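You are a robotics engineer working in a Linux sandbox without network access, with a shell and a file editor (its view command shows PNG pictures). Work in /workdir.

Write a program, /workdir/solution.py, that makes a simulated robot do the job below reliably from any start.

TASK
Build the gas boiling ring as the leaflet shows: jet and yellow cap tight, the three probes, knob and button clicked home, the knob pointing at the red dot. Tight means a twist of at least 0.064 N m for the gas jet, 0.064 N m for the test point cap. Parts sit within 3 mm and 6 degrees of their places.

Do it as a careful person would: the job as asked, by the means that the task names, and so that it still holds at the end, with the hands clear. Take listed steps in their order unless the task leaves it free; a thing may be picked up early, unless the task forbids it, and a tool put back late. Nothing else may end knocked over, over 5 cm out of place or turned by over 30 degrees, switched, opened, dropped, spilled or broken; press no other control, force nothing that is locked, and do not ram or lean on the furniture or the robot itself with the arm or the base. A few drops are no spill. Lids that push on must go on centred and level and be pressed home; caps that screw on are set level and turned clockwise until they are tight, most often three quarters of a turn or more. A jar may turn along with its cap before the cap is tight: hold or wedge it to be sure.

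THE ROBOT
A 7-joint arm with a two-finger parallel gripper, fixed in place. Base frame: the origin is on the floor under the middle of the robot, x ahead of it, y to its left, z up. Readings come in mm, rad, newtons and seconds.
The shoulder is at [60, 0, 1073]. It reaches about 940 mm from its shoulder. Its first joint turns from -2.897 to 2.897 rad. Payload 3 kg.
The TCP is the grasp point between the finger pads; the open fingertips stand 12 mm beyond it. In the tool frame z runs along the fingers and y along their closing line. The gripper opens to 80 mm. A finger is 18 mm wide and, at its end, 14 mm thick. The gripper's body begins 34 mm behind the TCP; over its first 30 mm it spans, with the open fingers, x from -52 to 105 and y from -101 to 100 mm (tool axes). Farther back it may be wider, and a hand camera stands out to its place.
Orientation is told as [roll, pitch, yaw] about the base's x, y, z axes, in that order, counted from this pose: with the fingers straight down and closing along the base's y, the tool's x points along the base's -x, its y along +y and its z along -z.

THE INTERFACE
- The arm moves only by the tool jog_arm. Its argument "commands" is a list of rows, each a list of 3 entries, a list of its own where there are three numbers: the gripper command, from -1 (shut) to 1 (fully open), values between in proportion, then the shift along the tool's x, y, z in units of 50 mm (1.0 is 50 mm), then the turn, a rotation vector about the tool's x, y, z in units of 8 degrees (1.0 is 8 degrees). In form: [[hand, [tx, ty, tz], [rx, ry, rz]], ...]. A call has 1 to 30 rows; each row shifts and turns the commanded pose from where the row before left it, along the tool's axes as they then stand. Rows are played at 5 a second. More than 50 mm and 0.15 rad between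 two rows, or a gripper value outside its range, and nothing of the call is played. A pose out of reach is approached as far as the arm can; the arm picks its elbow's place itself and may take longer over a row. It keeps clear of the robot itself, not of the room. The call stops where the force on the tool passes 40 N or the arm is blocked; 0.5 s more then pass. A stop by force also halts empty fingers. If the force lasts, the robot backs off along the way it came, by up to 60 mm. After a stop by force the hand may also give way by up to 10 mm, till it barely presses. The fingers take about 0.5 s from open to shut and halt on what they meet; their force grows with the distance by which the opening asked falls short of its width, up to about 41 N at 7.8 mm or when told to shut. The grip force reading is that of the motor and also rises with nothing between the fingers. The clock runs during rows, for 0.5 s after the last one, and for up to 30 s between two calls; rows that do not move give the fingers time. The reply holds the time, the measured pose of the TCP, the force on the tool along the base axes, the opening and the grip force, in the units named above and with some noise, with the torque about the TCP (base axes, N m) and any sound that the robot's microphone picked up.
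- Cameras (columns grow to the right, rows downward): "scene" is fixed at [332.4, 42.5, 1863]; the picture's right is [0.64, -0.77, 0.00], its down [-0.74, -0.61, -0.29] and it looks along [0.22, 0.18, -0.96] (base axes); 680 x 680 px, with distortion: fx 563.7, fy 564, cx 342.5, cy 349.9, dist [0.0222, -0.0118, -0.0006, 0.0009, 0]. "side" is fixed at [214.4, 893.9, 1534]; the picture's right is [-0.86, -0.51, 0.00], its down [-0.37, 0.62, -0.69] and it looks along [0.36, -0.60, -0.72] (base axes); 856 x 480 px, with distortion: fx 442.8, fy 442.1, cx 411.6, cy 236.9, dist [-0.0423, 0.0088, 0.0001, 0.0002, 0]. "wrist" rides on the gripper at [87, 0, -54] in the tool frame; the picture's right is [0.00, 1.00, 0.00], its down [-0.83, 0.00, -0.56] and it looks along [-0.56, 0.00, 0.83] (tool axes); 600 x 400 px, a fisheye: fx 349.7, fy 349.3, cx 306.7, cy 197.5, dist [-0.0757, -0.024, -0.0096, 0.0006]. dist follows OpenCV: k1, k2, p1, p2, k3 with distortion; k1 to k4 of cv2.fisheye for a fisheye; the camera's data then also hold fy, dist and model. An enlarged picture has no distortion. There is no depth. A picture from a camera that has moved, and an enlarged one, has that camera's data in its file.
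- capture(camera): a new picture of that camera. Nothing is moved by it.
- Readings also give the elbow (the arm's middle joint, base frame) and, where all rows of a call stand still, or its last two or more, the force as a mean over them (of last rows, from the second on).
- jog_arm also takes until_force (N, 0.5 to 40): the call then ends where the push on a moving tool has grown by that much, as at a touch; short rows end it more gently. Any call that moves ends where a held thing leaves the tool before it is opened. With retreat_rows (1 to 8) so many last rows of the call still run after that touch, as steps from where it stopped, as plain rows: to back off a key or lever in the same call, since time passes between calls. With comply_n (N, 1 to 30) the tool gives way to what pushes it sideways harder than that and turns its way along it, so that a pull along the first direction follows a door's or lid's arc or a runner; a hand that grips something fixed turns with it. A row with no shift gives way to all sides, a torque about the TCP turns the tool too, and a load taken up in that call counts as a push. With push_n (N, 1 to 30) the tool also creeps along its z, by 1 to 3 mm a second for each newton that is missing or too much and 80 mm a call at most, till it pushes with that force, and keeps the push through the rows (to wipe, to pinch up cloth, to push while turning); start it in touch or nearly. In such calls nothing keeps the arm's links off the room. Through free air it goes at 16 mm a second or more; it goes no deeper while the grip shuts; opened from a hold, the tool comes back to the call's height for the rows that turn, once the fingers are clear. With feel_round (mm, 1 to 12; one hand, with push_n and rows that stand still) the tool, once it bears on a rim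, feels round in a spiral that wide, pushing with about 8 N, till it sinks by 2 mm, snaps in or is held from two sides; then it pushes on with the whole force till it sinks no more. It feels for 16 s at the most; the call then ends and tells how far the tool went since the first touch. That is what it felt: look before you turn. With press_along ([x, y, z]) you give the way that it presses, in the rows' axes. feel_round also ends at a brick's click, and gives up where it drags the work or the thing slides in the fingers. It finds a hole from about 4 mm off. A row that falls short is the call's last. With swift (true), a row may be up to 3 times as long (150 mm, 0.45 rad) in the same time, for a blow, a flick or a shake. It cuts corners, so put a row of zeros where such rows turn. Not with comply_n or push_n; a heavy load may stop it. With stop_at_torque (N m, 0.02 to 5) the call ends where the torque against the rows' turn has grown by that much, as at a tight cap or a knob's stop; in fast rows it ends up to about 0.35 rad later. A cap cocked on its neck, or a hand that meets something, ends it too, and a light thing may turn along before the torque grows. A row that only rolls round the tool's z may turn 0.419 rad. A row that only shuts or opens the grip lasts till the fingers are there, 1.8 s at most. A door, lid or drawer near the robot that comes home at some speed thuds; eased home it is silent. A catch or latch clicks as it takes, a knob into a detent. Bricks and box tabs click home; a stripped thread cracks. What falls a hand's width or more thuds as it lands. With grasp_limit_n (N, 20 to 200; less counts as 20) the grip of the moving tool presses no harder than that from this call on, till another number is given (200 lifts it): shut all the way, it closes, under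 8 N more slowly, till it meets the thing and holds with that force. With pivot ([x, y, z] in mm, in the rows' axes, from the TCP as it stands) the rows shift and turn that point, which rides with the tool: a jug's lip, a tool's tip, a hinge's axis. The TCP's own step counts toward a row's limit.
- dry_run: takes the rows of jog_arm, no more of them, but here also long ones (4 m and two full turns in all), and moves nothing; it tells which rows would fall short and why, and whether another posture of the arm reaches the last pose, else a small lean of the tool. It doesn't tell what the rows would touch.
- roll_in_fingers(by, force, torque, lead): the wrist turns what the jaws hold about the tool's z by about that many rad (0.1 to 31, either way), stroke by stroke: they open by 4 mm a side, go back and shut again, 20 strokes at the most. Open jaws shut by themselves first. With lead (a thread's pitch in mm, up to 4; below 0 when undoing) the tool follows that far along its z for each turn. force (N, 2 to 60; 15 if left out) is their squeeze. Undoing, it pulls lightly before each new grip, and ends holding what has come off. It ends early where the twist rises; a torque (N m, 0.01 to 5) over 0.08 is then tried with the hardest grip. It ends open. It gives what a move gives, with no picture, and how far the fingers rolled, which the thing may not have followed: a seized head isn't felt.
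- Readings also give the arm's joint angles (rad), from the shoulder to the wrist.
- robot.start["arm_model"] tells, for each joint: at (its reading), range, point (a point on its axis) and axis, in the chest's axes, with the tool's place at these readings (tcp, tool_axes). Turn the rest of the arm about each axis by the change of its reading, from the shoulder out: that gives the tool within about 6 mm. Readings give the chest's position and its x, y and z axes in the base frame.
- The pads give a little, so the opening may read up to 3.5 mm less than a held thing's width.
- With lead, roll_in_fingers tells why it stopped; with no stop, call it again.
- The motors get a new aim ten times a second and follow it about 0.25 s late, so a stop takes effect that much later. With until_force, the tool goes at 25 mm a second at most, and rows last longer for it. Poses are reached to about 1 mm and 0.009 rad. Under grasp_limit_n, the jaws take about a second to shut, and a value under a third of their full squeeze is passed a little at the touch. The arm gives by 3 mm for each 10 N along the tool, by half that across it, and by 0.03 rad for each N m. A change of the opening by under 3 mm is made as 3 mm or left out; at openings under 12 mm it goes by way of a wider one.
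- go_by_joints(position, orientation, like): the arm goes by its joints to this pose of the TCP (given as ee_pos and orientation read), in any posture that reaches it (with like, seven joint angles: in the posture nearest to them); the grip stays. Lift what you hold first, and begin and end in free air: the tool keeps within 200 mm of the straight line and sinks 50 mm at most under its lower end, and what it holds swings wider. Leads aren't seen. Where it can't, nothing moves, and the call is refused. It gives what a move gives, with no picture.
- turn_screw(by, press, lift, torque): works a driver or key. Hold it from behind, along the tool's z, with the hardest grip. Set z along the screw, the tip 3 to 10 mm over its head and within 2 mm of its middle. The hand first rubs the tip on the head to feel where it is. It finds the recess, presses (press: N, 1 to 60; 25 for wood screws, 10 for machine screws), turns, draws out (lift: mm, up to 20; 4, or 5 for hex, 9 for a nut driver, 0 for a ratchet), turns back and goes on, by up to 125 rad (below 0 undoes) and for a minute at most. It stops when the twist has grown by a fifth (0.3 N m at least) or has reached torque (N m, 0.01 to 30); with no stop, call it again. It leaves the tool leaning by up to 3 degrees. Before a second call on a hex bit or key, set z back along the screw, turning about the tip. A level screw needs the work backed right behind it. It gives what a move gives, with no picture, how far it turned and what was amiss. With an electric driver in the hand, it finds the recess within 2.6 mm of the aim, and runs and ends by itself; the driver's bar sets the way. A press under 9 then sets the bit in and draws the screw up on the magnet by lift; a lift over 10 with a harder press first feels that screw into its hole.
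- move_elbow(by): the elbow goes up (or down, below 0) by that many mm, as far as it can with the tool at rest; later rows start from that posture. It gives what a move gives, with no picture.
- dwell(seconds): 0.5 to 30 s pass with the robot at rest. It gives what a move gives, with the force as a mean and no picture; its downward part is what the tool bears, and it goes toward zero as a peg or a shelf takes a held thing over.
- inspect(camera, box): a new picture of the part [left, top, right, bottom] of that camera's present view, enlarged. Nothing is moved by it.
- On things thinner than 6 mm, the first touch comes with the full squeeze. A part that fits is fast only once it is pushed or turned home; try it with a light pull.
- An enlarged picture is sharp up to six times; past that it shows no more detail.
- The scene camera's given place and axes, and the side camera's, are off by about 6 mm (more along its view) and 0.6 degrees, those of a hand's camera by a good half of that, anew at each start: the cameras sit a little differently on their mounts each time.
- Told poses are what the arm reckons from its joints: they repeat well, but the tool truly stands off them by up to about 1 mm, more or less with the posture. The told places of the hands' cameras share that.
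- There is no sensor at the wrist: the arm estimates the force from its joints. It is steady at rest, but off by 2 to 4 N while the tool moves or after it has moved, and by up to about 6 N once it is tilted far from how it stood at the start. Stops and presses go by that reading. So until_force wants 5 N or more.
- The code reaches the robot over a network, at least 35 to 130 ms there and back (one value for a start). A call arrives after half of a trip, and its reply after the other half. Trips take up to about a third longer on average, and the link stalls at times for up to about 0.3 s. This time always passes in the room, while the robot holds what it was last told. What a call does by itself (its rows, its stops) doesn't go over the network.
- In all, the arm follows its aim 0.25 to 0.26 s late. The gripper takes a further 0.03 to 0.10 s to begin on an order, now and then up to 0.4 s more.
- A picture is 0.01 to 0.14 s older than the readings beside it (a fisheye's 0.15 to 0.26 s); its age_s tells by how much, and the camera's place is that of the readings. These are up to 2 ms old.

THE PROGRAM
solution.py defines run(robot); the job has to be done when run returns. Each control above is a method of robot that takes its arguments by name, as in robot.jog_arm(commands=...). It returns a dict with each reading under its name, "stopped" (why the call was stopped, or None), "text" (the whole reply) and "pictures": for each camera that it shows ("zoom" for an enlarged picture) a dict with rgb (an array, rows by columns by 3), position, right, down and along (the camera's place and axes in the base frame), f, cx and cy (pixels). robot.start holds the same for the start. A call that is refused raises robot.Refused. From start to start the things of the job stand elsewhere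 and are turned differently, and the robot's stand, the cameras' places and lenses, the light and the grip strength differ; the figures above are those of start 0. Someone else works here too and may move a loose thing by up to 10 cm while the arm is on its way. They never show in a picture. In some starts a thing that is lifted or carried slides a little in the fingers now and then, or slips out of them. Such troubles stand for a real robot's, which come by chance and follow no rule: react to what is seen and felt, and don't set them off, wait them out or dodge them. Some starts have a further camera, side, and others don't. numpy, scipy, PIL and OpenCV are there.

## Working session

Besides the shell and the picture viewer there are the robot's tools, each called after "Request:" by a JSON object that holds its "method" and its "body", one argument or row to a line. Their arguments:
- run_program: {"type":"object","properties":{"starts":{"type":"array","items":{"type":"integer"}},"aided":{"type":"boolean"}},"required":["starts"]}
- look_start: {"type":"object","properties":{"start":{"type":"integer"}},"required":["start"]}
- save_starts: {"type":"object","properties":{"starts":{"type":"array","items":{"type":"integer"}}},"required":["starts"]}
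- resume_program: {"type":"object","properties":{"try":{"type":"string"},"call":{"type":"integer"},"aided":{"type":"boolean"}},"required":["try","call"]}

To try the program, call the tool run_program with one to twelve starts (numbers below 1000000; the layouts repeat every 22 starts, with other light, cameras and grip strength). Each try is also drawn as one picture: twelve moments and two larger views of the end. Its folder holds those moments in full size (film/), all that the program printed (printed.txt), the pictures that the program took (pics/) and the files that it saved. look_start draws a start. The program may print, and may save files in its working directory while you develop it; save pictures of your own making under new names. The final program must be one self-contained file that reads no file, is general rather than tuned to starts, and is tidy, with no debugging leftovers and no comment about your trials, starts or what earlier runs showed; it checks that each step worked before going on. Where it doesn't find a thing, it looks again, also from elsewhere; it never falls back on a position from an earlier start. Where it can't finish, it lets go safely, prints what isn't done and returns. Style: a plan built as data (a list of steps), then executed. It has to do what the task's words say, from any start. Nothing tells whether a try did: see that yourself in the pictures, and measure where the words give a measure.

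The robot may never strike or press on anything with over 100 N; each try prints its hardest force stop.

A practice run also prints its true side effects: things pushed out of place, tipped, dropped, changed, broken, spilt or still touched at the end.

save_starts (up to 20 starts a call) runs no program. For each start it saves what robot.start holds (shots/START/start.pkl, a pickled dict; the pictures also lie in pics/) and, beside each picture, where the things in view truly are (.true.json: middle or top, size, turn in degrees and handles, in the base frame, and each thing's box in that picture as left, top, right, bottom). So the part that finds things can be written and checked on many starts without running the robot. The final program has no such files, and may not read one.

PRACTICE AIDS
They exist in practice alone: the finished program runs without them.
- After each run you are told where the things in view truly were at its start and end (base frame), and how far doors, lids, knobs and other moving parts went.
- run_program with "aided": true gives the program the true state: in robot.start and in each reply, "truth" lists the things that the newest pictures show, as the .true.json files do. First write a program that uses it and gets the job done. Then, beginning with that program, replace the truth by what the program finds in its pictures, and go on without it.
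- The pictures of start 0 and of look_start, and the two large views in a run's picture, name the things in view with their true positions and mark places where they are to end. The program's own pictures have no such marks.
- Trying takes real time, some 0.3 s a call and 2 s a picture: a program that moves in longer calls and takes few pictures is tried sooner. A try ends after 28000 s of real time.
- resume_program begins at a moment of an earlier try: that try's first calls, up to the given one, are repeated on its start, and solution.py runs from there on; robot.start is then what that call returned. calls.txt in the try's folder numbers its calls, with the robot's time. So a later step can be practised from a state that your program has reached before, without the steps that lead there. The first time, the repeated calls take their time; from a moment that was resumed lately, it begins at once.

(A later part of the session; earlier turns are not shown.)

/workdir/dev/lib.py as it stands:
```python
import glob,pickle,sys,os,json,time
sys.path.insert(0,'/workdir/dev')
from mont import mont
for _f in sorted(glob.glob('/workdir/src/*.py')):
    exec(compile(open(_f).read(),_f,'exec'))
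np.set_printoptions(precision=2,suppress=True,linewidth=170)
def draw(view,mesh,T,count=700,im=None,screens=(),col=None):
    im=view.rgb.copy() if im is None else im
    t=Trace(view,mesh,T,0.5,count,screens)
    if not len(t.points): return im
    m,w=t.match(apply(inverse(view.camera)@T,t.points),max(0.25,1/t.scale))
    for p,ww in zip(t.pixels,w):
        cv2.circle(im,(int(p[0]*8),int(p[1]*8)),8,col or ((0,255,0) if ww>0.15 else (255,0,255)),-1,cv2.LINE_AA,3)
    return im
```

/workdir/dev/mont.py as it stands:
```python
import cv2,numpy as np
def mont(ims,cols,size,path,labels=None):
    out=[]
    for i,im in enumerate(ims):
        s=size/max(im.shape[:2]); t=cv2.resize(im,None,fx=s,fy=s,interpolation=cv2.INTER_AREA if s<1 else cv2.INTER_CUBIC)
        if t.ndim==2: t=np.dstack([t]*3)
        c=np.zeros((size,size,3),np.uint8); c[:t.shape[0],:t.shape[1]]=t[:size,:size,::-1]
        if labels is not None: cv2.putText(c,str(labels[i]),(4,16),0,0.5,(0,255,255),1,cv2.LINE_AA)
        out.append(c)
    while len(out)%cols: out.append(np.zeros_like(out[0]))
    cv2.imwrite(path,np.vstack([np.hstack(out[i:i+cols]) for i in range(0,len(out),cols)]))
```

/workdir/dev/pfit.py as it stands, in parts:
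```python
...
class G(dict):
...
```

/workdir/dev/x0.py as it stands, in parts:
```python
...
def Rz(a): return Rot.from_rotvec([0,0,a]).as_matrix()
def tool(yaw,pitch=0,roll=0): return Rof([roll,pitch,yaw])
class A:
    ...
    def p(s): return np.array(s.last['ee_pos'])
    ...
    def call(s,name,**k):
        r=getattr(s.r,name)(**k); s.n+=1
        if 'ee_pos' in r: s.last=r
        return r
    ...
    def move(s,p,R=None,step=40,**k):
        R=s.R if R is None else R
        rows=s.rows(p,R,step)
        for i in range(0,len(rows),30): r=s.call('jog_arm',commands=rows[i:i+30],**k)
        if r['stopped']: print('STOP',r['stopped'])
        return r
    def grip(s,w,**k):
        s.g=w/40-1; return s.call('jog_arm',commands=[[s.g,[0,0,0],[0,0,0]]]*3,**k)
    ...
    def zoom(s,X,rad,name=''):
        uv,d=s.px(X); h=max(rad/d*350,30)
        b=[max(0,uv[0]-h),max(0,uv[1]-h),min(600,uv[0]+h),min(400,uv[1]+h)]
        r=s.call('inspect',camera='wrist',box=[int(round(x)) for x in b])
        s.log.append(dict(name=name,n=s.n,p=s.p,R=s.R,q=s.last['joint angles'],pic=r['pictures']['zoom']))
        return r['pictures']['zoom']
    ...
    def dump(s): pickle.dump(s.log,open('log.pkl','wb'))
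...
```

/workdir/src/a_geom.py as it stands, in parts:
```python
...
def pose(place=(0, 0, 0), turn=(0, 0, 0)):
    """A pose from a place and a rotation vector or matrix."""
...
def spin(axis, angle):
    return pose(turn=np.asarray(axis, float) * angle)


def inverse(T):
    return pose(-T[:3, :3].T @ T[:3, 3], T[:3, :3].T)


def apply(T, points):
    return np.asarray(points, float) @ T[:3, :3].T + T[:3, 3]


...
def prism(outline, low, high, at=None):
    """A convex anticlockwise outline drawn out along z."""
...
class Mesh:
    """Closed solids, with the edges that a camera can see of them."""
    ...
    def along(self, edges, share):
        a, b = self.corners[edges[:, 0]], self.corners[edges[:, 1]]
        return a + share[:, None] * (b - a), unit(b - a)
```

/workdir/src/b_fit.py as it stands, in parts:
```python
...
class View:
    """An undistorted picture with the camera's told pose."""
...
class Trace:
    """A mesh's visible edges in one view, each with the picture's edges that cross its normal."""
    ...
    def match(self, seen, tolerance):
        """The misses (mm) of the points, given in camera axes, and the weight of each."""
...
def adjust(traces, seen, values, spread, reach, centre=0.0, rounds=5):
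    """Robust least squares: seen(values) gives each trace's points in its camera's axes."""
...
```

View /workdir/v/a.png

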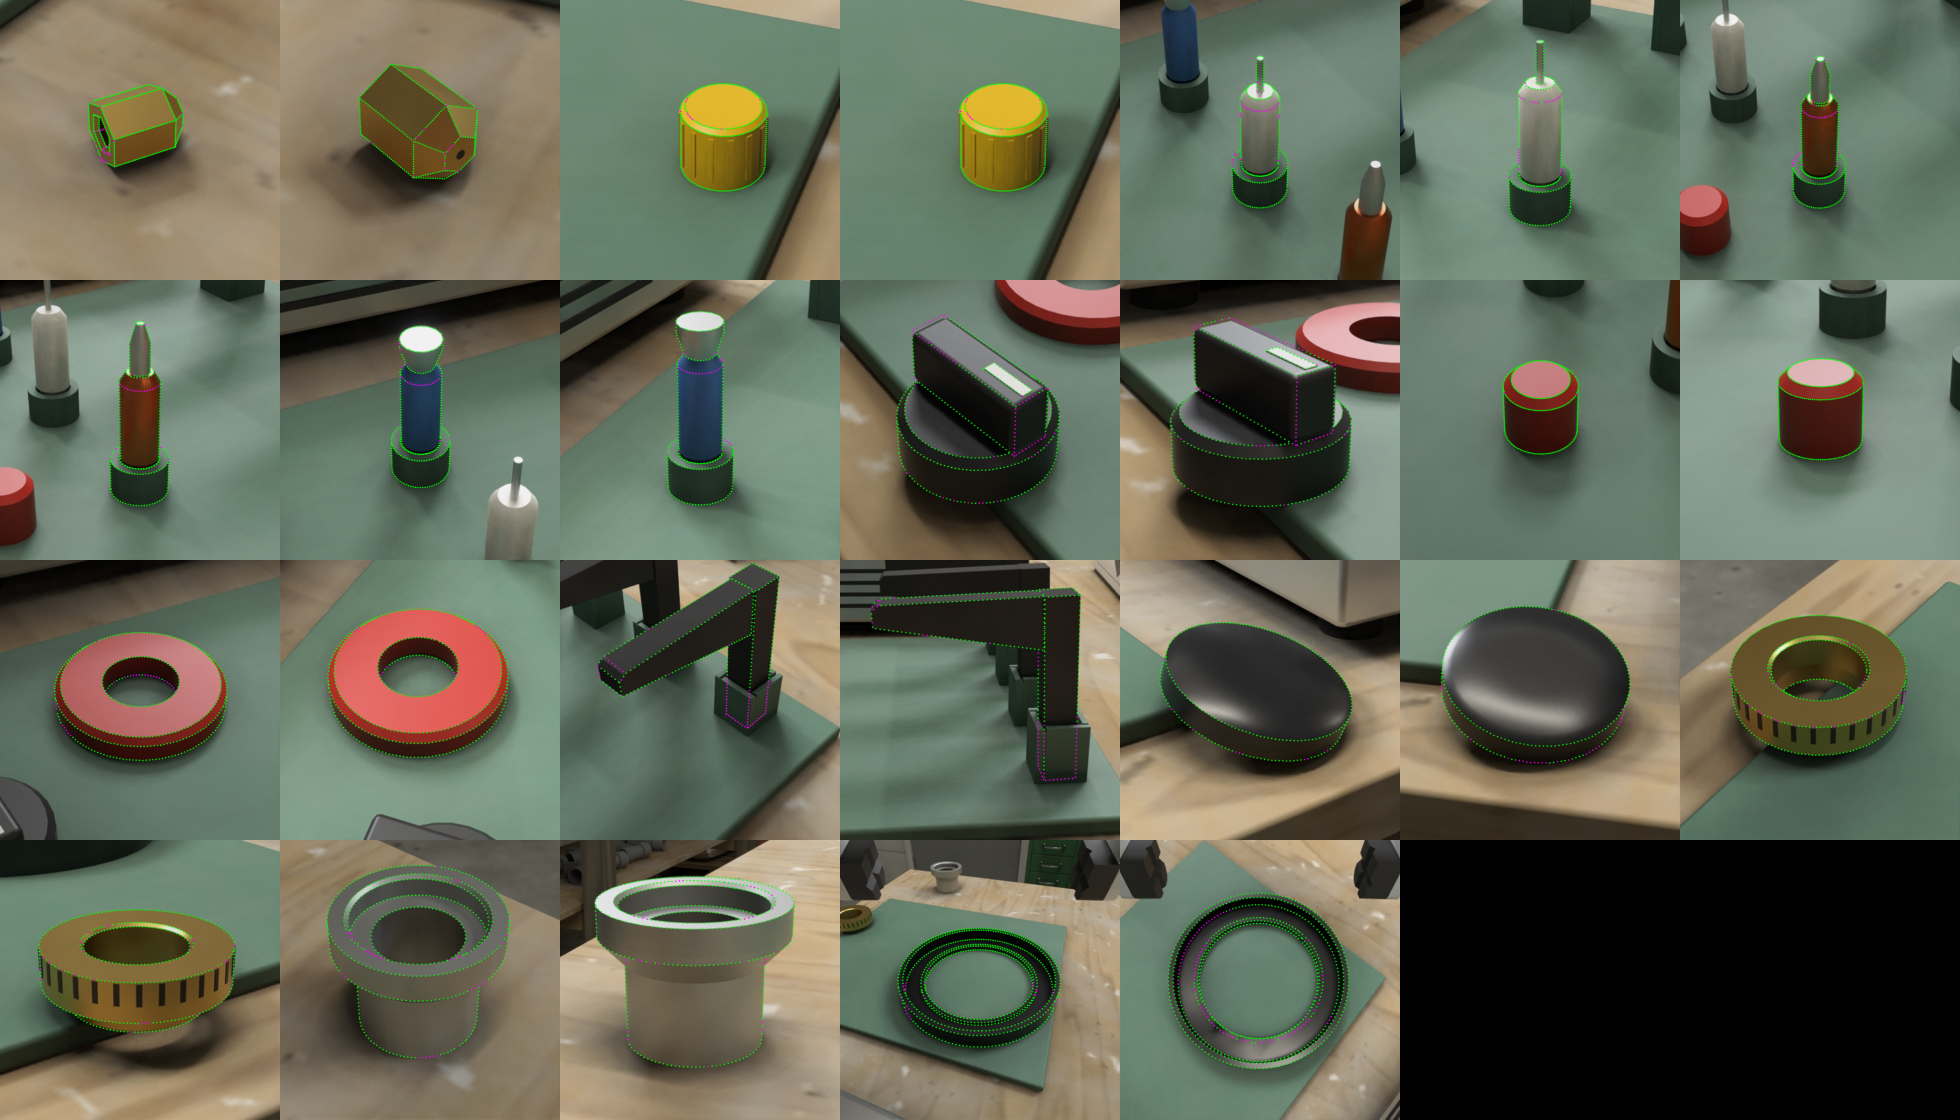

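```bash
cd /workdir; cat > dev/fitfing.py <<'E'
from lib import *
from pfit import G
L=pickle.load(open('runs/007_start3/log.pkl','rb'))[:4]
_,M,_=pickle.load(open('dev/base3.pkl','rb'))
def hexa(low,high):
    c=np.array(list(low)+list(high),float); n=len(low)
    return c,prism([(0,0)]*n,0,1)[1]
def finger(g,w,s):
    at=spin(Z,0 if s>0 else np.pi)@pose((0,w/2,0))
    A=at@spin(X,np.pi/2)  # outline (x,z), drawn along -y
    pad=prism([(-g.a,g.z0),(g.a,g.z0),(g.a,g.z1),(g.c,g.z2),(-g.c,g.z2),(-g.a,g.z1)],-g.t,-g.y0,A)
    back=prism([(-g.a,g.z0),(g.a,g.z0),(g.a,g.z1),(g.c,g.z2),(-g.c,g.z2),(-g.a,g.z1)],-g.t2,-g.t,A)
    c,f=hexa([(-g.b2,g.i2,g.z3),(g.b2,g.i2,g.z3),(g.b2,g.o2,g.z3),(-g.b2,g.o2,g.z3)],[(-g.b1,g.i1,g.z4),(g.b1,g.i1,g.z4),(g.b1,g.o1,g.z4),(-g.b1,g.o1,g.z4)])
    return [pad,back,(apply(at,c),f)]
P0=dict(a=9,z0=-8,z1=7,c=5,z2=12,t=9,y0=0,t2=14,b1=9,b2=10,i1=9,o1=17,z4=-8,i2=18,o2=26,z3=-28)
V=[View(l['pic'],M) for l in L]; W=[float(l['name'][1:]) for l in L]; T=[pose(l['p'],l['R']) for l in L]
keys=list(P0); p=G(P0); v=np.zeros(3)
mk=lambda p,w:finger(p,w,1)+finger(p,w,-1)
for reach in (2,2,1.5,1,1,.7,.5,.5,.3):
    ms=[Mesh(*mk(p,w)) for w in W]
    tr=[Trace(V[i],ms[i],T[i]@pose(v),reach,700) for i in range(4)]
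    def seen(x):
        out=[]
        for i,t in enumerate(tr):
            ms[i].corners=np.vstack([c for c,_ in mk(G(zip(keys,x[3:])),W[i])]); out.append(apply(inverse(t.view.camera)@T[i]@pose(x[:3]),ms[i].along(t.edges,t.share)[0]))
        return out
    x=np.r_[v,[p[k] for k in keys]]; x=adjust(tr,seen,x,[0.1,.5,.001]+[1]*len(keys),reach,np.r_[0,0,0,x[3:]]); v=x[:3]; p=G(zip(keys,x[3:]))
print(v,{k:round(float(x),2) for k,x in p.items()})
ims=[]
for i in (0,2,3):
    w=V[i]; im=(255*(w.rgb/255.)**0.55).astype(np.uint8); ims.append(draw(w,Mesh(*mk(p,W[i])),T[i]@pose(v),500,im=im))
mont(ims,3,600,'v/a.png')
print(inverse(T[0])@V[0].told)
E
python3 dev/fitfing.py
```

```text
[ 0.2   0.21 -0.  ] {'a': 8.8, 'z0': -5.5, 'z1': 9.68, 'c': 5.39, 'z2': 11.69, 't': 8.4, 'y0': 0.14, 't2': 14.43, 'b1': 8.99, 'b2': 10.66, 'i1': 8.17, 'o1': 15.95, 'z4': -5.9, 'i2': 20.55, 'o2': 25.64, 'z3': -27.51}
[[ -0.    -0.83  -0.56  87.28]
 [  1.    -0.    -0.     0.17]
 [  0.    -0.56   0.83 -53.83]
 [  0.     0.     0.     1.  ]]
```

View /workdir/v/a.png

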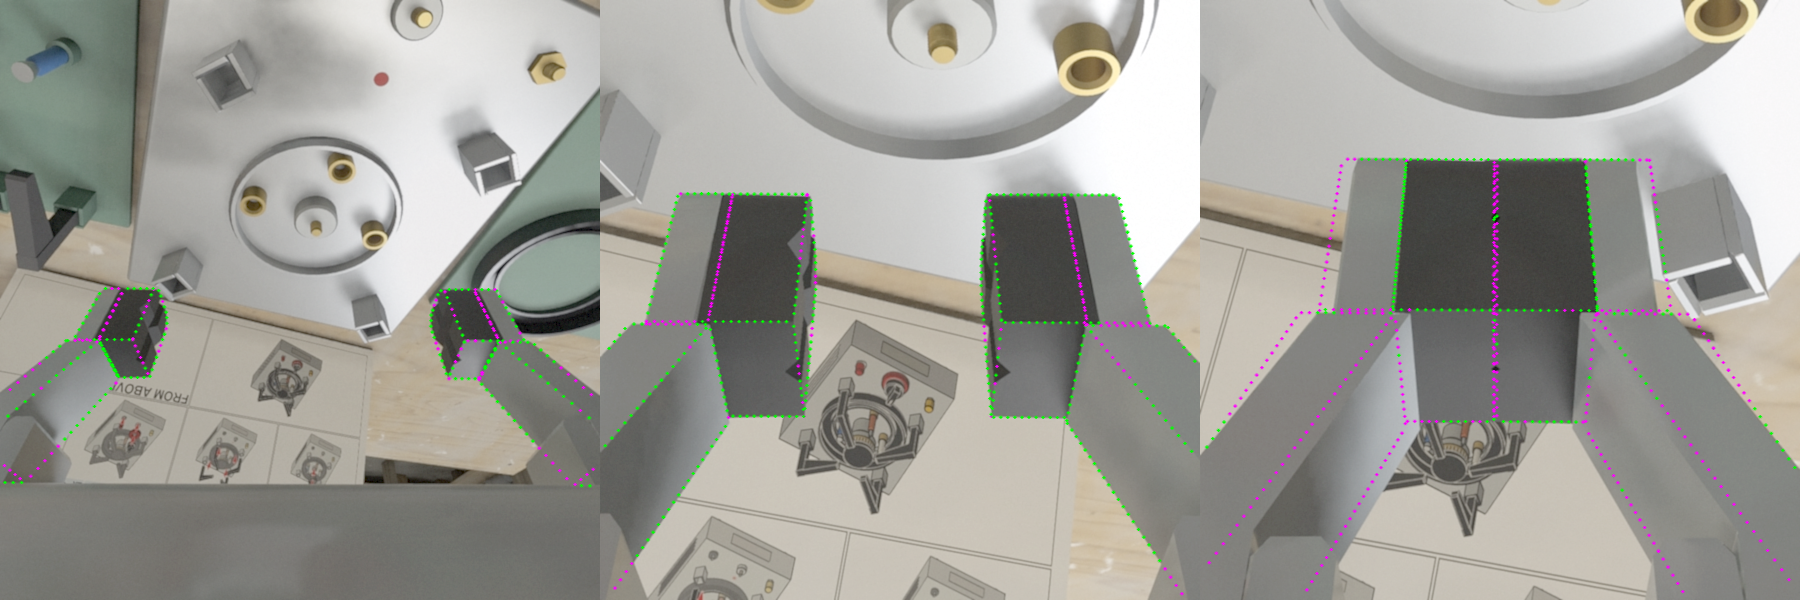

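```bash
cd /workdir
cat >> dev/x0.py <<'E'
    def fine(s,p,R=None,n=3,v=False):
        R=s.R if R is None else R
        for i in range(n):
            rows=s.rows(p,R)
            for k in range(0,len(rows),28): s.call('jog_arm',commands=rows[k:k+28]+[[s.g,[0,0,0],[0,0,0]]]*2)
            e=s.p-p; er=Rot.from_matrix(s.R@R.T).as_rotvec()
            if v: print('  err',e.round(2),(er*1000).round(0))
            if np.linalg.norm(e)<0.2 and np.linalg.norm(er)<0.003: break
    def say(s,t=''):
        skip=('joint','elbow','chest','orientation','truth')
        print(t,'|',' ; '.join(l for l in s.last['text'].split('\n') if not l.startswith(skip)))
    def still(s,n=1): return [[s.g,[0,0,0],[0,0,0]]]*n
    def up(s,z): s.move([s.p[0],s.p[1],z])
E
cat > dev/e4.py <<'E'
def run(robot):
    a=A(robot)
    c=np.array([563.08,181.73,810.6]); Rb=Rz(np.radians(-92.54))
    a.move([a.p[0],a.p[1],1000])
    a.fine(np.array([391.85,-165.12,800]),tool(0),5,True)
    for d in ([1,0,0],[-1,0,0],[0,1,0],[0,-1,0],[0,0,-1],[0,0,1]):
        o=[]
        for i in range(4):
            p=a.p; a.call('jog_arm',commands=[[1,list(np.array(d)*0.3/50),[0,0,0]]]+a.still(2)); o.append((a.p-p).round(1).tolist())
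        print(d,o)
    a.grip(34)
    a.fine(np.array([391.85,-165.12,748.6+15]),tool(0),3,True)
    a.grip(0); a.say('shut'); a.up(800); a.call('dwell',seconds=1); a.say('lifted'); a.zoom(a.p+[0,0,-8],25,'held')
    a.up(870); t=c+Rb@[-80,-137,0]
    a.fine(t+[0,0,60],tool(0.5),3,True); a.fine(t+[0,0,14+15+3],None,3,True); a.zoom(a.p+[0,0,-12],30,'over')
    a.move(t+[0,0,15],step=2,until_force=6); a.say('touch'); print(a.p-t);a.zoom(a.p+[0,0,-12],30,'touch')
    for i in range(12):
        a.call('jog_arm',commands=[[a.g,[0,0,0],[0,0,1.0]]]*2,push_n=6,stop_at_torque=0.1); print(i,(a.p-t).round(1),a.last['orientation'][2]); a.say()
        if a.last['stopped']: break
    a.zoom(a.p+[0,0,-12],30,'turned')
    a.call('roll_in_fingers',by=12,force=20,torque=0.09,lead=1.25); a.say('roll'); print(a.p-t); a.zoom(a.p+[0,0,-12],30,'rolled')
    a.g=a.last['grip_width']/40-1
    a.grip(30); a.up(900)
    a.fine(np.array([525.05,-122.02,850]),tool(np.pi/2)); a.fine(np.array([525.05,-122.02,748.6+33]),None,3,True); a.grip(0); a.say('shut')
    a.up(830); a.call('dwell',seconds=1); a.say('lifted'); a.zoom(a.p+[0,0,-5],35,'held')
    a.up(890); t=c+Rb@[0,-44,0]
    a.fine(t+[0,0,80],tool(0.0)); a.fine(t+[0,0,12+33+3],None,3,True); a.zoom(a.p+[0,0,-20],35,'over')
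    a.move(t+[0,0,28],step=2,until_force=6); a.say('touch'); print(a.p-t)
    for f in (10,15,20,28):
        a.call('jog_arm',commands=a.still(8),push_n=f); a.say(f); print(a.p-t)
    a.zoom(a.p+[0,0,-20],35,'pushed')
    a.grip(30); a.up(900)
    a.dump()
E
cat dev/x0.py dev/e4.py > solution.py
```

```text
(no output)
```

Request:
{"method": "run_program", "body": {
  "starts": [3]
}}

```text
start 3: the program ran to its end; ended at 160 s after 84 calls; force stops 0; side effects: none; picture: runs/009_start3/film.png
truly, at the start (base frame, mm): gas boiling ring middle [548.0, 182.0, 788.0], turned -93.0 degrees; spill ring middle [613.0, 466.0, 757.0], turned 118.0 degrees; burner body middle [467.0, 709.0, 762.0], turned -117.0 degrees; flame ring middle [394.0, 525.0, 757.0], turned -33.0 degrees; burner cap middle [378.0, 359.0, 752.0], turned 111.0 degrees; pan rest middle [622.0, -6.0, 787.0], turned 1.0 degrees; pan rest middle [623.0, -66.0, 787.0], turned 1.0 degrees; pan rest middle [624.0, -126.0, 787.0], turned 1.0 degrees; pan rest middle [625.0, -186.0, 787.0], turned 1.0 degrees; knob bezel middle [443.0, -13.0, 752.0], turned -89.0 degrees; gas jet middle [525.0, -287.0, 747.0], turned 63.0 degrees; igniter middle [524.0, -67.0, 774.0], turned -89.0 degrees; thermocouple middle [525.0, -122.0, 776.0], turned -89.0 degrees; pilot burner middle [523.0, -12.0, 773.0], turned -89.0 degrees; gas knob middle [379.0, -56.0, 762.0], turned -171.0 degrees; spark button middle [482.0, -117.0, 756.0], turned 136.0 degrees
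truly, at the end (base frame, mm): gas boiling ring middle [548.0, 181.0, 788.0], turned -92.0 degrees; spill ring middle [613.0, 466.0, 757.0], turned 118.0 degrees; burner body middle [467.0, 709.0, 762.0], turned -117.0 degrees; flame ring middle [394.0, 525.0, 757.0], turned -33.0 degrees; burner cap middle [378.0, 359.0, 752.0], turned 111.0 degrees; pan rest middle [619.0, -6.0, 787.0], turned 1.0 degrees; pan rest middle [620.0, -66.0, 787.0], turned 1.0 degrees; pan rest middle [620.0, -126.0, 787.0], turned 1.0 degrees; pan rest middle [621.0, -185.0, 787.0], turned 1.0 degrees; knob bezel middle [440.0, -12.0, 752.0], turned -90.0 degrees; gas jet middle [525.0, -287.0, 747.0], turned 63.0 degrees; igniter middle [521.0, -66.0, 774.0], turned -90.0 degrees; thermocouple middle [519.0, 183.0, 838.0], turned -167.0 degrees; pilot burner middle [521.0, -11.0, 773.0], turned -89.0 degrees; gas knob middle [376.0, -54.0, 762.0], turned -171.0 degrees; spark button middle [478.0, -116.0, 756.0], turned 135.0 degrees
3
 | clock: 64.8 ; ee_pos: [429.8, 267.9, 833.9] ; force: [0.2, 1.9, 0.1] ; torque: [0.1, 0.09, 0.22] ; grip_width: 16.8 ; finger_force: 37.6 ; stopped in row 2: the torque grew by the amount asked; the commanded pose is now the measured one
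roll | clock: 117.5 ; ee_pos: [430.0, 267.0, 831.5] ; force: [-0.8, 0.8, 0.3] ; mean force: [-0.65, 0.48, 0.12] ; torque: [-0.15, -0.06, 0.32] ; grip_width: 27.9 ; finger_force: 0.1 ; fingers rolled: 12.008 ; strokes: 5
[ 0.24005356 -0.7228097  20.9       ]
  err [ 3.35 -0.78  7.  ] [  4. -41.   1.]
  err [ 2.55 -0.98  6.5 ] [ -7. -38.   1.]
  err [ 2.15 -0.48  6.4 ] [ -3. -36.   3.]
shut | clock: 131.8 ; ee_pos: [527.2, -122.8, 787.9] ; force: [2.2, 1.2, 36.0] ; mean force: [2.48, 1.44, 37.03] ; torque: [0.2, -3.14, 0.4] ; grip_width: 10.8 ; finger_force: 37.4
lifted | clock: 134.5 ; ee_pos: [523.4, -121.2, 810.3] ; force: [0.4, -1.4, 0.1] ; mean force: [0.35, -1.33, 0.09] ; torque: [0.11, -0.06, 0.23] ; grip_width: 10.8 ; finger_force: 37.1
  err [-0.62 -0.38 -0.2 ] [ 2. -2. -0.]
  err [0.18 0.72 0.1 ] [0. 0. 0.]
  err [ 0.38 -0.38  0.4 ] [0. 0. 0.]
STOP stopped in row 6: the force on the tool changed by as much as was asked; the commanded pose now lies on the row's line, as far along as the tool got
touch | clock: 147.2 ; ee_pos: [519.3, 183.5, 851.7] ; force: [1.1, 0.2, 1.2] ; torque: [-0.1, 0.23, 0.25] ; grip_width: 10.8 ; finger_force: 37.1 ; stopped in row 6: the force on the tool changed by as much as was asked; the commanded pose now lies on the row's line, as far along as the tool got
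[ 0.17677115 -0.17994113 41.1       ]
10 | clock: 149.6 ; ee_pos: [519.6, 183.6, 851.5] ; force: [-1.3, 0.5, 10.1] ; mean force: [-0.51, -0.17, 9.24] ; torque: [-0.05, 0.2, 0.25] ; grip_width: 10.8 ; finger_force: 37.3
[ 0.47677115 -0.07994113 40.9       ]
15 | clock: 151.8 ; ee_pos: [519.5, 183.9, 851.4] ; force: [-1.2, -1.1, 14.9] ; mean force: [-1.2, -1.06, 14.52] ; torque: [-0.18, 0.13, 0.2] ; grip_width: 10.8 ; finger_force: 37.2
[ 0.37677115  0.22005887 40.8       ]
20 | clock: 154.0 ; ee_pos: [520.8, 183.7, 850.5] ; force: [1.2, -0.5, 18.7] ; mean force: [-0.14, -0.57, 18.49] ; torque: [-0.15, 0.05, 0.15] ; grip_width: 10.8 ; finger_force: 37.4
[1.67677115e+00 2.00588678e-02 3.99000000e+01]
28 | clock: 156.2 ; ee_pos: [519.8, 183.6, 845.1] ; force: [-2.3, -3.6, 18.9] ; mean force: [-3.65, -3.82, 23.91] ; torque: [0.01, 0.09, 0.36] ; grip_width: 10.9 ; finger_force: 37.1 ; heard: snap
[ 0.67677115 -0.07994113 34.5       ]
```

```bash
cd /workdir; head -52 runs/009_start3/printed.txt | cut -c1-330; cat > /tmp/m.py <<'E'
import sys;sys.path.insert(0,'dev')
from lib import *
L=pickle.load(open(sys.argv[1]+'/log.pkl','rb'))
if len(sys.argv)>2: L=eval('L'+sys.argv[2])
mont([l['pic']['rgb'][::-1,::-1] for l in L],min(len(L),6),320,'v/a.png',[f"{i} {l['name']}" for i,l in enumerate(L)])
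E
cp /tmp/m.py dev/showlog.py; python3 dev/showlog.py runs/009_start3
```

```text
  err [-1.35 -0.48  0.2 ] [0. 0. 0.]
  err [1.25 0.32 0.3 ] [0. 0. 0.]
  err [0.15 0.12 0.3 ] [0. 0. 0.]
  err [ 0.15  0.32 -0.7 ] [0. 0. 0.]
  err [-0.05 -0.68  0.2 ] [0. 0. 0.]
[1, 0, 0] [[-0.3, -0.3, -0.3], [0.0, 0.0, 0.0], [-1.3, 0.2, 0.3], [0.0, 0.1, 0.0]]
[-1, 0, 0] [[0.0, 0.0, 0.0], [0.9, 0.0, -0.2], [0.0, 0.0, 0.0], [0.0, 0.0, 0.0]]
[0, 1, 0] [[0.0, 0.0, 0.0], [0.0, 0.9, 0.1], [0.0, 0.0, 0.0], [0.0, 0.0, 0.0]]
[0, -1, 0] [[0.0, 0.0, 0.0], [0.0, 0.0, 0.0], [0.0, 0.0, 0.0], [0.0, -1.0, 0.0]]
[0, 0, -1] [[0.0, 0.0, 0.0], [0.0, 0.2, 1.1], [0.1, 0.0, 0.0], [-0.1, 0.0, 0.0]]
[0, 0, 1] [[0.1, 0.0, 0.0], [0.0, 0.0, 0.0], [-0.1, 0.0, 0.0], [0.0, -0.2, -1.2]]
  err [-0.05  0.52  0.4 ] [0. 0. 0.]
  err [ 0.45 -0.28  0.2 ] [0. 0. 0.]
  err [ 0.05  0.22 -0.2 ] [0. 0. 2.]
shut | clock: 44.5 ; ee_pos: [391.9, -164.9, 763.3] ; force: [-1.5, -2.5, -0.7] ; mean force: [-1.54, -2.41, -0.64] ; torque: [0.31, -0.16, 0.26] ; grip_width: 16.9 ; finger_force: 36.4
lifted | clock: 47.0 ; ee_pos: [391.9, -164.8, 800.0] ; force: [-0.9, -0.3, -0.6] ; mean force: [-0.9, -0.37, -0.69] ; torque: [0.03, -0.03, 0.27] ; grip_width: 16.9 ; finger_force: 37.1
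  err [ 0.34  0.18 -0.4 ] [-6. -3. -1.]
  err [ 0.24 -0.32  0.  ] [ 3.  5. -1.]
  err [-0.06 -0.22  0.  ] [ 3. -2. -1.]
  err [ 0.34 -0.32  0.  ] [0. 0. 0.]
  err [0.14 0.98 0.3 ] [0. 0. 0.]
  err [-0.96 -0.32  0.2 ] [0. 0. 0.]
STOP stopped in row 6: the force on the tool changed by as much as was asked; the commanded pose now lies on the row's line, as far along as the tool got
touch | clock: 59.4 ; ee_pos: [429.3, 267.4, 834.2] ; force: [-0.7, -0.2, 0.0] ; torque: [0.14, 0.01, 0.24] ; grip_width: 16.9 ; finger_force: 36.9 ; stopped in row 6: the force on the tool changed by as much as was asked; the commanded pose now lies on the row's line, as far along as the tool got
[-0.45994644 -0.3228097  23.6       ]
0 [-0.5 -0.1 23.6] 0.222
 | clock: 60.5 ; ee_pos: [429.3, 267.6, 834.2] ; force: [-3.7, -2.1, 10.5] ; torque: [0.1, -0.11, 0.23] ; grip_width: 16.9 ; finger_force: 37.4
1 [-0.5 -0.  23.5] -0.056
 | clock: 61.5 ; ee_pos: [429.3, 267.7, 834.1] ; force: [-1.0, -1.0, 4.6] ; torque: [0.29, 0.15, 0.35] ; grip_width: 16.9 ; finger_force: 36.7
2 [-0.4  0.2 23.4] -0.337
 | clock: 62.5 ; ee_pos: [429.4, 267.9, 834.0] ; force: [-2.1, -0.2, 4.4] ; torque: [0.12, -0.01, 0.21] ; grip_width: 16.9 ; finger_force: 37.4
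3 [-0.3  0.2 23.4] -0.614
 | clock: 63.6 ; ee_pos: [429.5, 267.9, 834.0] ; force: [-2.0, 1.7, 4.9] ; torque: [0.33, -0.17, 0.17] ; grip_width: 16.8 ; finger_force: 36.9
4 [ 0.   0.2 23.3] -0.843
 | clock: 64.8 ; ee_pos: [429.8, 267.9, 833.9] ; force: [0.2, 1.9, 0.1] ; torque: [0.1, 0.09, 0.22] ; grip_width: 16.8 ; finger_force: 37.6 ; stopped in row 2: the torque grew by the amount asked; the commanded pose is now the measured one
roll | clock: 117.5 ; ee_pos: [430.0, 267.0, 831.5] ; force: [-0.8, 0.8, 0.3] ; mean force: [-0.65, 0.48, 0.12] ; torque: [-0.15, -0.06, 0.32] ; grip_width: 27.9 ; finger_force: 0.1 ; fingers rolled: 12.008 ; strokes: 5
[ 0.24005356 -0.7228097  20.9       ]
  err [ 3.35 -0.78  7.  ] [  4. -41.   1.]
  err [ 2.55 -0.98  6.5 ] [ -7. -38.   1.]
  err [ 2.15 -0.48  6.4 ] [ -3. -36.   3.]
shut | clock: 131.8 ; ee_pos: [527.2, -122.8, 787.9] ; force: [2.2, 1.2, 36.0] ; mean force: [2.48, 1.44, 37.03] ; torque: [0.2, -3.14, 0.4] ; grip_width: 10.8 ; finger_force: 37.4
lifted | clock: 134.5 ; ee_pos: [523.4, -121.2, 810.3] ; force: [0.4, -1.4, 0.1] ; mean force: [0.35, -1.33, 0.09] ; torque: [0.11, -0.06, 0.23] ; grip_width: 10.8 ; finger_force: 37.1
  err [-0.62 -0.38 -0.2 ] [ 2. -2. -0.]
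  err [0.18 0.72 0.1 ] [0. 0. 0.]
  err [ 0.38 -0.38  0.4 ] [0. 0. 0.]
STOP stopped in row 6: the force on the tool changed by as much as was asked; the commanded pose now lies on the row's line, as far along as the tool got
touch | clock: 147.2 ; ee_pos: [519.3, 183.5, 851.7] ; force: [1.1, 0.2, 1.2] ; torque: [-0.1, 0.23, 0.25] ; grip_width: 10.8 ; finger_force: 37.1 ; stopped in row 6: the force on the tool changed by as much as was asked; the commanded pose now lies on the row's line, as far along as the tool got
[ 0.17677115 -0.17994113 41.1       ]
10 | clock: 149.6 ; ee_pos: [519.6, 183.6, 851.5] ; force: [-1.3, 0.5, 10.1] ; mean force: [-0.51, -0.17, 9.24] ; torque: [-0.05, 0.2, 0.25] ; grip_width: 10.8 ; finger_force: 37.3
[ 0.47677115 -0.07994113 40.9       ]
15 | clock: 151.8 ; ee_pos: [519.5, 183.9, 851.4] ; force: [-1.2, -1.1, 14.9] ; mean force: [-1.2, -1.06, 14.52] ; torque: [-0.18, 0.13, 0.2] ; grip_width: 10.8 ; finger_force: 37.2
[ 0.37677115  0.22005887 40.8       ]
```

View /workdir/v/a.png

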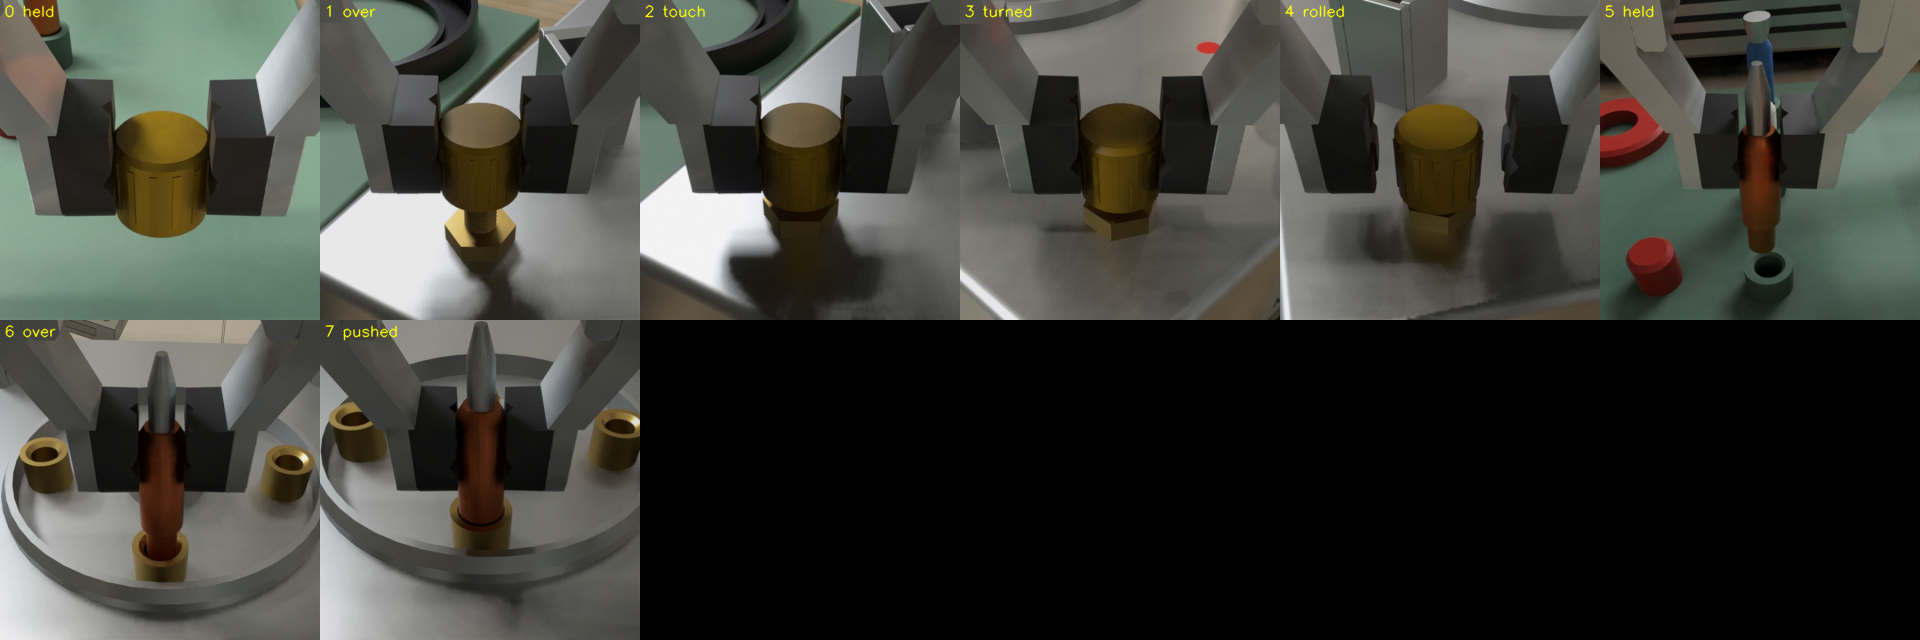

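```bash
cd /workdir; grep -n -B3 -A1 roll runs/009_start3/calls.txt; cat > dev/e5.py <<'E'
def run(robot):
    a=A.__new__(A); a.r=robot; a.last=robot.start; a.n=0; a.log=[]; a.g=a.last['grip_width']/40-1
    r=robot.capture(camera='wrist'); w=r['pictures']['wrist']; a.w=w
    a.tc=a.R.T@(w['position']-a.p); a.Rc=a.R.T@np.array([w['right'],w['down'],w['along']]).T
    c=np.array([563.08,181.73,810.6]); Rb=Rz(np.radians(-92.54)); t=c+Rb@[-80,-137,0]
    a.say('start')
    for k in range(3):
        a.call('roll_in_fingers',by=6,force=20,torque=0.09,lead=1.0); a.say('roll'); print(a.p-t,a.last['orientation']); a.call('dwell',seconds=0.5); a.zoom(t+[0,0,10],20,'rolled')
    a.g=a.last['grip_width']/40-1
    def tq(s): a.call('dwell',seconds=1); print(s,a.last['orientation'][2],a.last['joint angles'][6],a.last['torque'],a.last['mean force'],a.last['grip_width'],[l for l in a.last['text'].split('\n') if 'heard' in l])
    tq('open'); a.grip(0); tq('shut')
    for i in range(14):
        a.call('jog_arm',commands=[[a.g,[0,0,0],[0,0,0.2]]]*2); h=[l for l in a.last['text'].split('\n') if 'heard' in l]; tq(f'turn {h}')
    a.grip(28); tq('open'); a.zoom(t+[0,0,10],20,'rolled')
    a.up(900)
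    cmd=a.p; R=a.R
    for step in (40,10,4,2.5):
      for d in ([30,0,0],[0,30,0],[-30,-30,20],[0,0,-20]):
        rows=a.rows(cmd+d,R,step,p0=cmd,Ra=R); cmd=cmd+d; a.call('jog_arm',commands=rows+a.still(2)); print(step,d,(a.p-cmd).round(1),(Rot.from_matrix(a.R@R.T).as_rotvec()*1000).round(0))
    for y in (0.5,1.0,-0.3,0):
        R2=tool(y); rows=a.rows(cmd+[0,0,10],R2,40,p0=cmd,Ra=R); R=R2;  a.call('jog_arm',commands=rows+a.still(2)); print('rot',(a.p-cmd-[0,0,10]).round(1),(Rot.from_matrix(a.R@R.T).as_rotvec()*1000).round(0))
        rows=a.rows(cmd,R,5,p0=cmd+[0,0,10],Ra=R);  a.call('jog_arm',commands=rows+a.still(2)); print('  then',(a.p-cmd).round(1),(Rot.from_matrix(a.R@R.T).as_rotvec()*1000).round(0))
    a.dump()
E
cat dev/x0.py dev/e5.py > solution.py
```

```text
52-52 63.6 s jog_arm
53-53 64.8 s jog_arm
54-54 64.9 s inspect
55:55 117.5 s roll_in_fingers
56-56 117.7 s inspect
```

Request:
{"method": "resume_program", "body": {
  "try": "runs/009_start3",
  "call": 55
}}

```text
start 3: the program ran to its end; ended at 276 s after 69 calls; force stops 0; side effects: none; picture: runs/010_start3/film.png
truly, at the start (base frame, mm): gas boiling ring middle [548.0, 182.0, 788.0], turned -93.0 degrees; spill ring middle [613.0, 466.0, 757.0], turned 118.0 degrees; burner body middle [467.0, 709.0, 762.0], turned -117.0 degrees; flame ring middle [394.0, 525.0, 757.0], turned -33.0 degrees; burner cap middle [378.0, 359.0, 752.0], turned 111.0 degrees; pan rest middle [622.0, -6.0, 787.0], turned 1.0 degrees; pan rest middle [623.0, -66.0, 787.0], turned 1.0 degrees; pan rest middle [624.0, -126.0, 787.0], turned 1.0 degrees; pan rest middle [625.0, -186.0, 787.0], turned 1.0 degrees; knob bezel middle [443.0, -13.0, 752.0], turned -89.0 degrees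; gas jet middle [525.0, -287.0, 747.0], turned 63.0 degrees; igniter middle [524.0, -67.0, 774.0], turned -89.0 degrees; thermocouple middle [525.0, -122.0, 776.0], turned -89.0 degrees; pilot burner middle [523.0, -12.0, 773.0], turned -89.0 degrees; gas knob middle [379.0, -56.0, 762.0], turned -171.0 degrees; spark button middle [482.0, -117.0, 756.0], turned 136.0 degrees
truly, at the end (base frame, mm): gas boiling ring middle [548.0, 181.0, 788.0], turned -92.0 degrees; spill ring middle [613.0, 466.0, 757.0], turned 118.0 degrees; burner body middle [467.0, 709.0, 762.0], turned -117.0 degrees; flame ring middle [394.0, 525.0, 757.0], turned -33.0 degrees; burner cap middle [378.0, 359.0, 752.0], turned 111.0 degrees; pan rest middle [622.0, -6.0, 787.0], turned 1.0 degrees; pan rest middle [623.0, -66.0, 787.0], turned 1.0 degrees; pan rest middle [624.0, -126.0, 787.0], turned 1.0 degrees; pan rest middle [625.0, -186.0, 787.0], turned 1.0 degrees; knob bezel middle [443.0, -13.0, 752.0], turned -89.0 degrees; gas jet middle [525.0, -287.0, 747.0], turned 63.0 degrees; igniter middle [524.0, -67.0, 774.0], turned -89.0 degrees; thermocouple middle [525.0, -122.0, 776.0], turned -89.0 degrees; pilot burner middle [523.0, -12.0, 773.0], turned -89.0 degrees; gas knob middle [379.0, -56.0, 762.0], turned -171.0 degrees; spark button middle [482.0, -117.0, 756.0], turned 136.0 degrees
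pos: [429.9, 267.5, 829.7] ; force: [-1.3, -0.6, -0.3] ; mean force: [-1.28, -0.59, -0.38] ; torque: [0.1, -0.16, 0.17] ; grip_width: 28.2 ; finger_force: 0.0 ; fingers rolled: 0.035 ; strokes: 2 ; stopped: the twist at the wrist rose to the torque asked for
[ 0.14005356 -0.2228097  19.1       ] [0.003, 0.002, 1.329]
open 1.329 -0.744 [0.11, -0.17, 0.17] [-1.32, -0.57, -0.36] 28.2 []
shut 1.328 -0.744 [0.1, -0.13, 0.13] [-1.41, -0.49, -0.36] 16.9 []
turn [] 1.276 -0.705 [0.04, 0.3, 0.2] [0.65, 0.12, -1.95] 16.9 []
turn [] 1.22 -0.644 [0.08, 0.13, 0.38] [-0.21, -0.58, -0.35] 16.8 []
turn [] 1.168 -0.593 [0.46, 0.26, 0.26] [0.26, -1.83, -0.27] 16.6 []
turn [] 1.11 -0.541 [0.36, 0.1, 0.34] [-0.16, -0.88, -0.4] 16.6 []
turn [] 1.059 -0.496 [0.23, -0.07, 0.51] [-0.51, -1.33, 0.1] 16.5 []
turn [] 1.005 -0.445 [0.07, -0.06, 0.28] [-0.17, -0.2, -0.68] 16.6 []
turn [] 0.944 -0.389 [-0.01, 0.01, 0.4] [-0.38, -0.13, 3.07] 16.6 []
turn [] 0.887 -0.332 [0.13, -0.26, 0.5] [-2.9, -0.49, 2.29] 16.8 []
turn [] 0.836 -0.276 [0.26, -0.31, 0.4] [-1.64, -1.58, 3.6] 16.9 []
turn [] 0.778 -0.22 [0.14, -0.07, 0.48] [-1.47, -1.35, 3.31] 16.9 []
turn [] 0.721 -0.162 [-0.04, -0.16, 0.31] [-1.03, -0.14, 3.49] 17.1 []
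turn [] 0.668 -0.122 [0.19, -0.14, 0.32] [-1.34, -1.12, 2.01] 17.1 []
turn [] 0.608 -0.063 [0.09, -0.12, 0.41] [-0.85, 0.12, 3.3] 17.1 []
turn [] 0.552 -0.01 [-0.06, 0.04, 0.25] [0.5, 0.05, -0.02] 16.9 []
open 0.552 -0.01 [-0.06, 0.05, 0.17] [0.31, -0.16, -0.15] 28.1 []
40 [30, 0, 0] [-0.1  0.9  0.1] [-0.  2. -0.]
40 [0, 30, 0] [0.3 0.9 0.3] [-0.  2. -0.]
40 [-30, -30, 20] [-0.4  1.3 -0.9] [-0.  2. -0.]
40 [0, 0, -20] [ 0.2  1.2 -0.1] [-0.  2. -0.]
10 [30, 0, 0] [0.  1.1 0.1] [-0.  2. -0.]
10 [0, 30, 0] [0.  0.7 0. ] [-0.  2. -0.]
10 [-30, -30, 20] [ 0.   0.5 -0.4] [-0.  2. -0.]
10 [0, 0, -20] [-0.1  0.6 -0.3] [-0.  2. -0.]
4 [30, 0, 0] [-0.2  0.5 -0.2] [-0.  2. -0.]
4 [0, 30, 0] [ 0.4  0.6 -0.3] [-0.  2. -0.]
4 [-30, -30, 20] [ 0.4  0.8 -0.2] [-0.  2. -0.]
4 [0, 0, -20] [ 0.6  1.  -0.1] [-0.  2. -0.]
2.5 [30, 0, 0] [ 0.4  1.1 -0.2] [-0.  2. -0.]
2.5 [0, 30, 0] [0.2 0.6 0.1] [-0.  2. -0.]
2.5 [-30, -30, 20] [-0.6  0.7 -1. ] [-0.  2. -0.]
2.5 [0, 0, -20] [-0.3  0.9 -1.2] [-0.  2. -0.]
rot [-0.2  0.7 -0.7] [-1. -0. -3.]
  then [-0.2  1.  -1. ] [-1. -0. -3.]
rot [-0.7  1.1 -0.9] [-1. -2. -0.]
  then [-0.7  0.8 -0.5] [-1. -2. -0.]
rot [-0.8  0.7 -0.9] [ 4. -3. -2.]
  then [-0.5  0.7 -1.1] [ 4. -3. -2.]
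rot [-0.7  0.8 -0.9] [ 5. -3. -1.]
  then [-0.5  1.2 -1.1] [ 5. -3. -1.]
```

```bash
cd /workdir; head -8 runs/010_start3/printed.txt | cut -c1-400; python3 dev/showlog.py runs/010_start3; cat > /tmp/m.py <<'E'
import sys;sys.path.insert(0,'dev')
from lib import *
_,M,_=pickle.load(open('dev/base3.pkl','rb'))
L=pickle.load(open('runs/009_start3/log.pkl','rb'))[2:5]+pickle.load(open('runs/010_start3/log.pkl','rb'))
cap=Mesh(peg(9,0,15,1,24))
for l in L:
    v=View(l['pic'],M); best=[]
    for z in (5,7,9):
        T=pose((429.8,267.7,810.6+z))
        for reach in (1.5,.7,.3):
            tr=[Trace(v,cap,T,reach,300)]
            x=adjust(tr,lambda x:[apply(inverse(v.camera)@T@pose(x),tr[0].points)],np.zeros(3),[.1,.1,3],reach); T=T@pose(x)
        best.append((tr[0].match(apply(inverse(v.camera)@T,tr[0].points),.2)[1].mean(),T[:3,3]-[0,0,810.6]))
    print(l['name'],max(best,key=lambda b:b[0]))
E
python3 /tmp/m.py
```

```text
start | clock: 117.5 ; ee_pos: [430.1, 267.0, 831.3] ; force: [-0.8, 0.8, 0.3] ; mean force: [-0.65, 0.48, 0.12] ; torque: [-0.15, -0.06, 0.32] ; grip_width: 27.9 ; finger_force: 0.0 ; fingers rolled: 12.008 ; strokes: 5
roll | clock: 154.2 ; ee_pos: [429.8, 267.0, 829.8] ; force: [2.2, 0.1, 0.3] ; mean force: [2.18, 0.09, 0.24] ; torque: [0.02, 0.3, 0.15] ; grip_width: 27.3 ; finger_force: 0.2 ; fingers rolled: 5.201 ; strokes: 5 ; stopped: the twist at the wrist rose to the torque asked for
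[ 0.04005356 -0.7228097  19.2       ] [0.0, 0.004, 1.451]
roll | clock: 166.7 ; ee_pos: [429.9, 267.4, 829.7] ; force: [-0.3, 0.4, -1.0] ; mean force: [-0.32, 0.5, -1.05] ; torque: [-0.06, -0.02, 0.16] ; grip_width: 28.2 ; finger_force: 0.1 ; fingers rolled: 0.035 ; strokes: 2 ; stopped: the twist at the wrist rose to the torque asked for
[ 0.14005356 -0.3228097  19.1       ] [0.002, 0.002, 1.391]
roll | clock: 178.9 ; ee_pos: [429.9, 267.5, 829.7] ; force: [-1.3, -0.6, -0.3] ; mean force: [-1.28, -0.59, -0.38] ; torque: [0.1, -0.16, 0.17] ; grip_width: 28.2 ; finger_force: 0.0 ; fingers rolled: 0.035 ; strokes: 2 ; stopped: the twist at the wrist rose to the torque asked for
[ 0.14005356 -0.2228097  19.1       ] [0.003, 0.002, 1.329]
open 1.329 -0.744 [0.11, -0.17, 0.17] [-1.32, -0.57, -0.36] 28.2 []
touch (np.float64(0.39239825791503324), array([429.8 , 267.65,   8.55]))
turned (np.float64(0.2891590977432175), array([429.63, 267.56,   8.39]))
rolled (np.float64(0.375775343128399), array([429.74, 267.51,   5.97]))
rolled (np.float64(0.2346223251001248), array([429.61, 267.73,   4.8 ]))
rolled (np.float64(0.2579397445922183), array([429.58, 267.75,   4.71]))
rolled (np.float64(0.31255044732844767), array([429.62, 267.75,   4.81]))
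rolled (np.float64(0.4826731595080634), array([429.69, 267.78,   4.6 ]))
```

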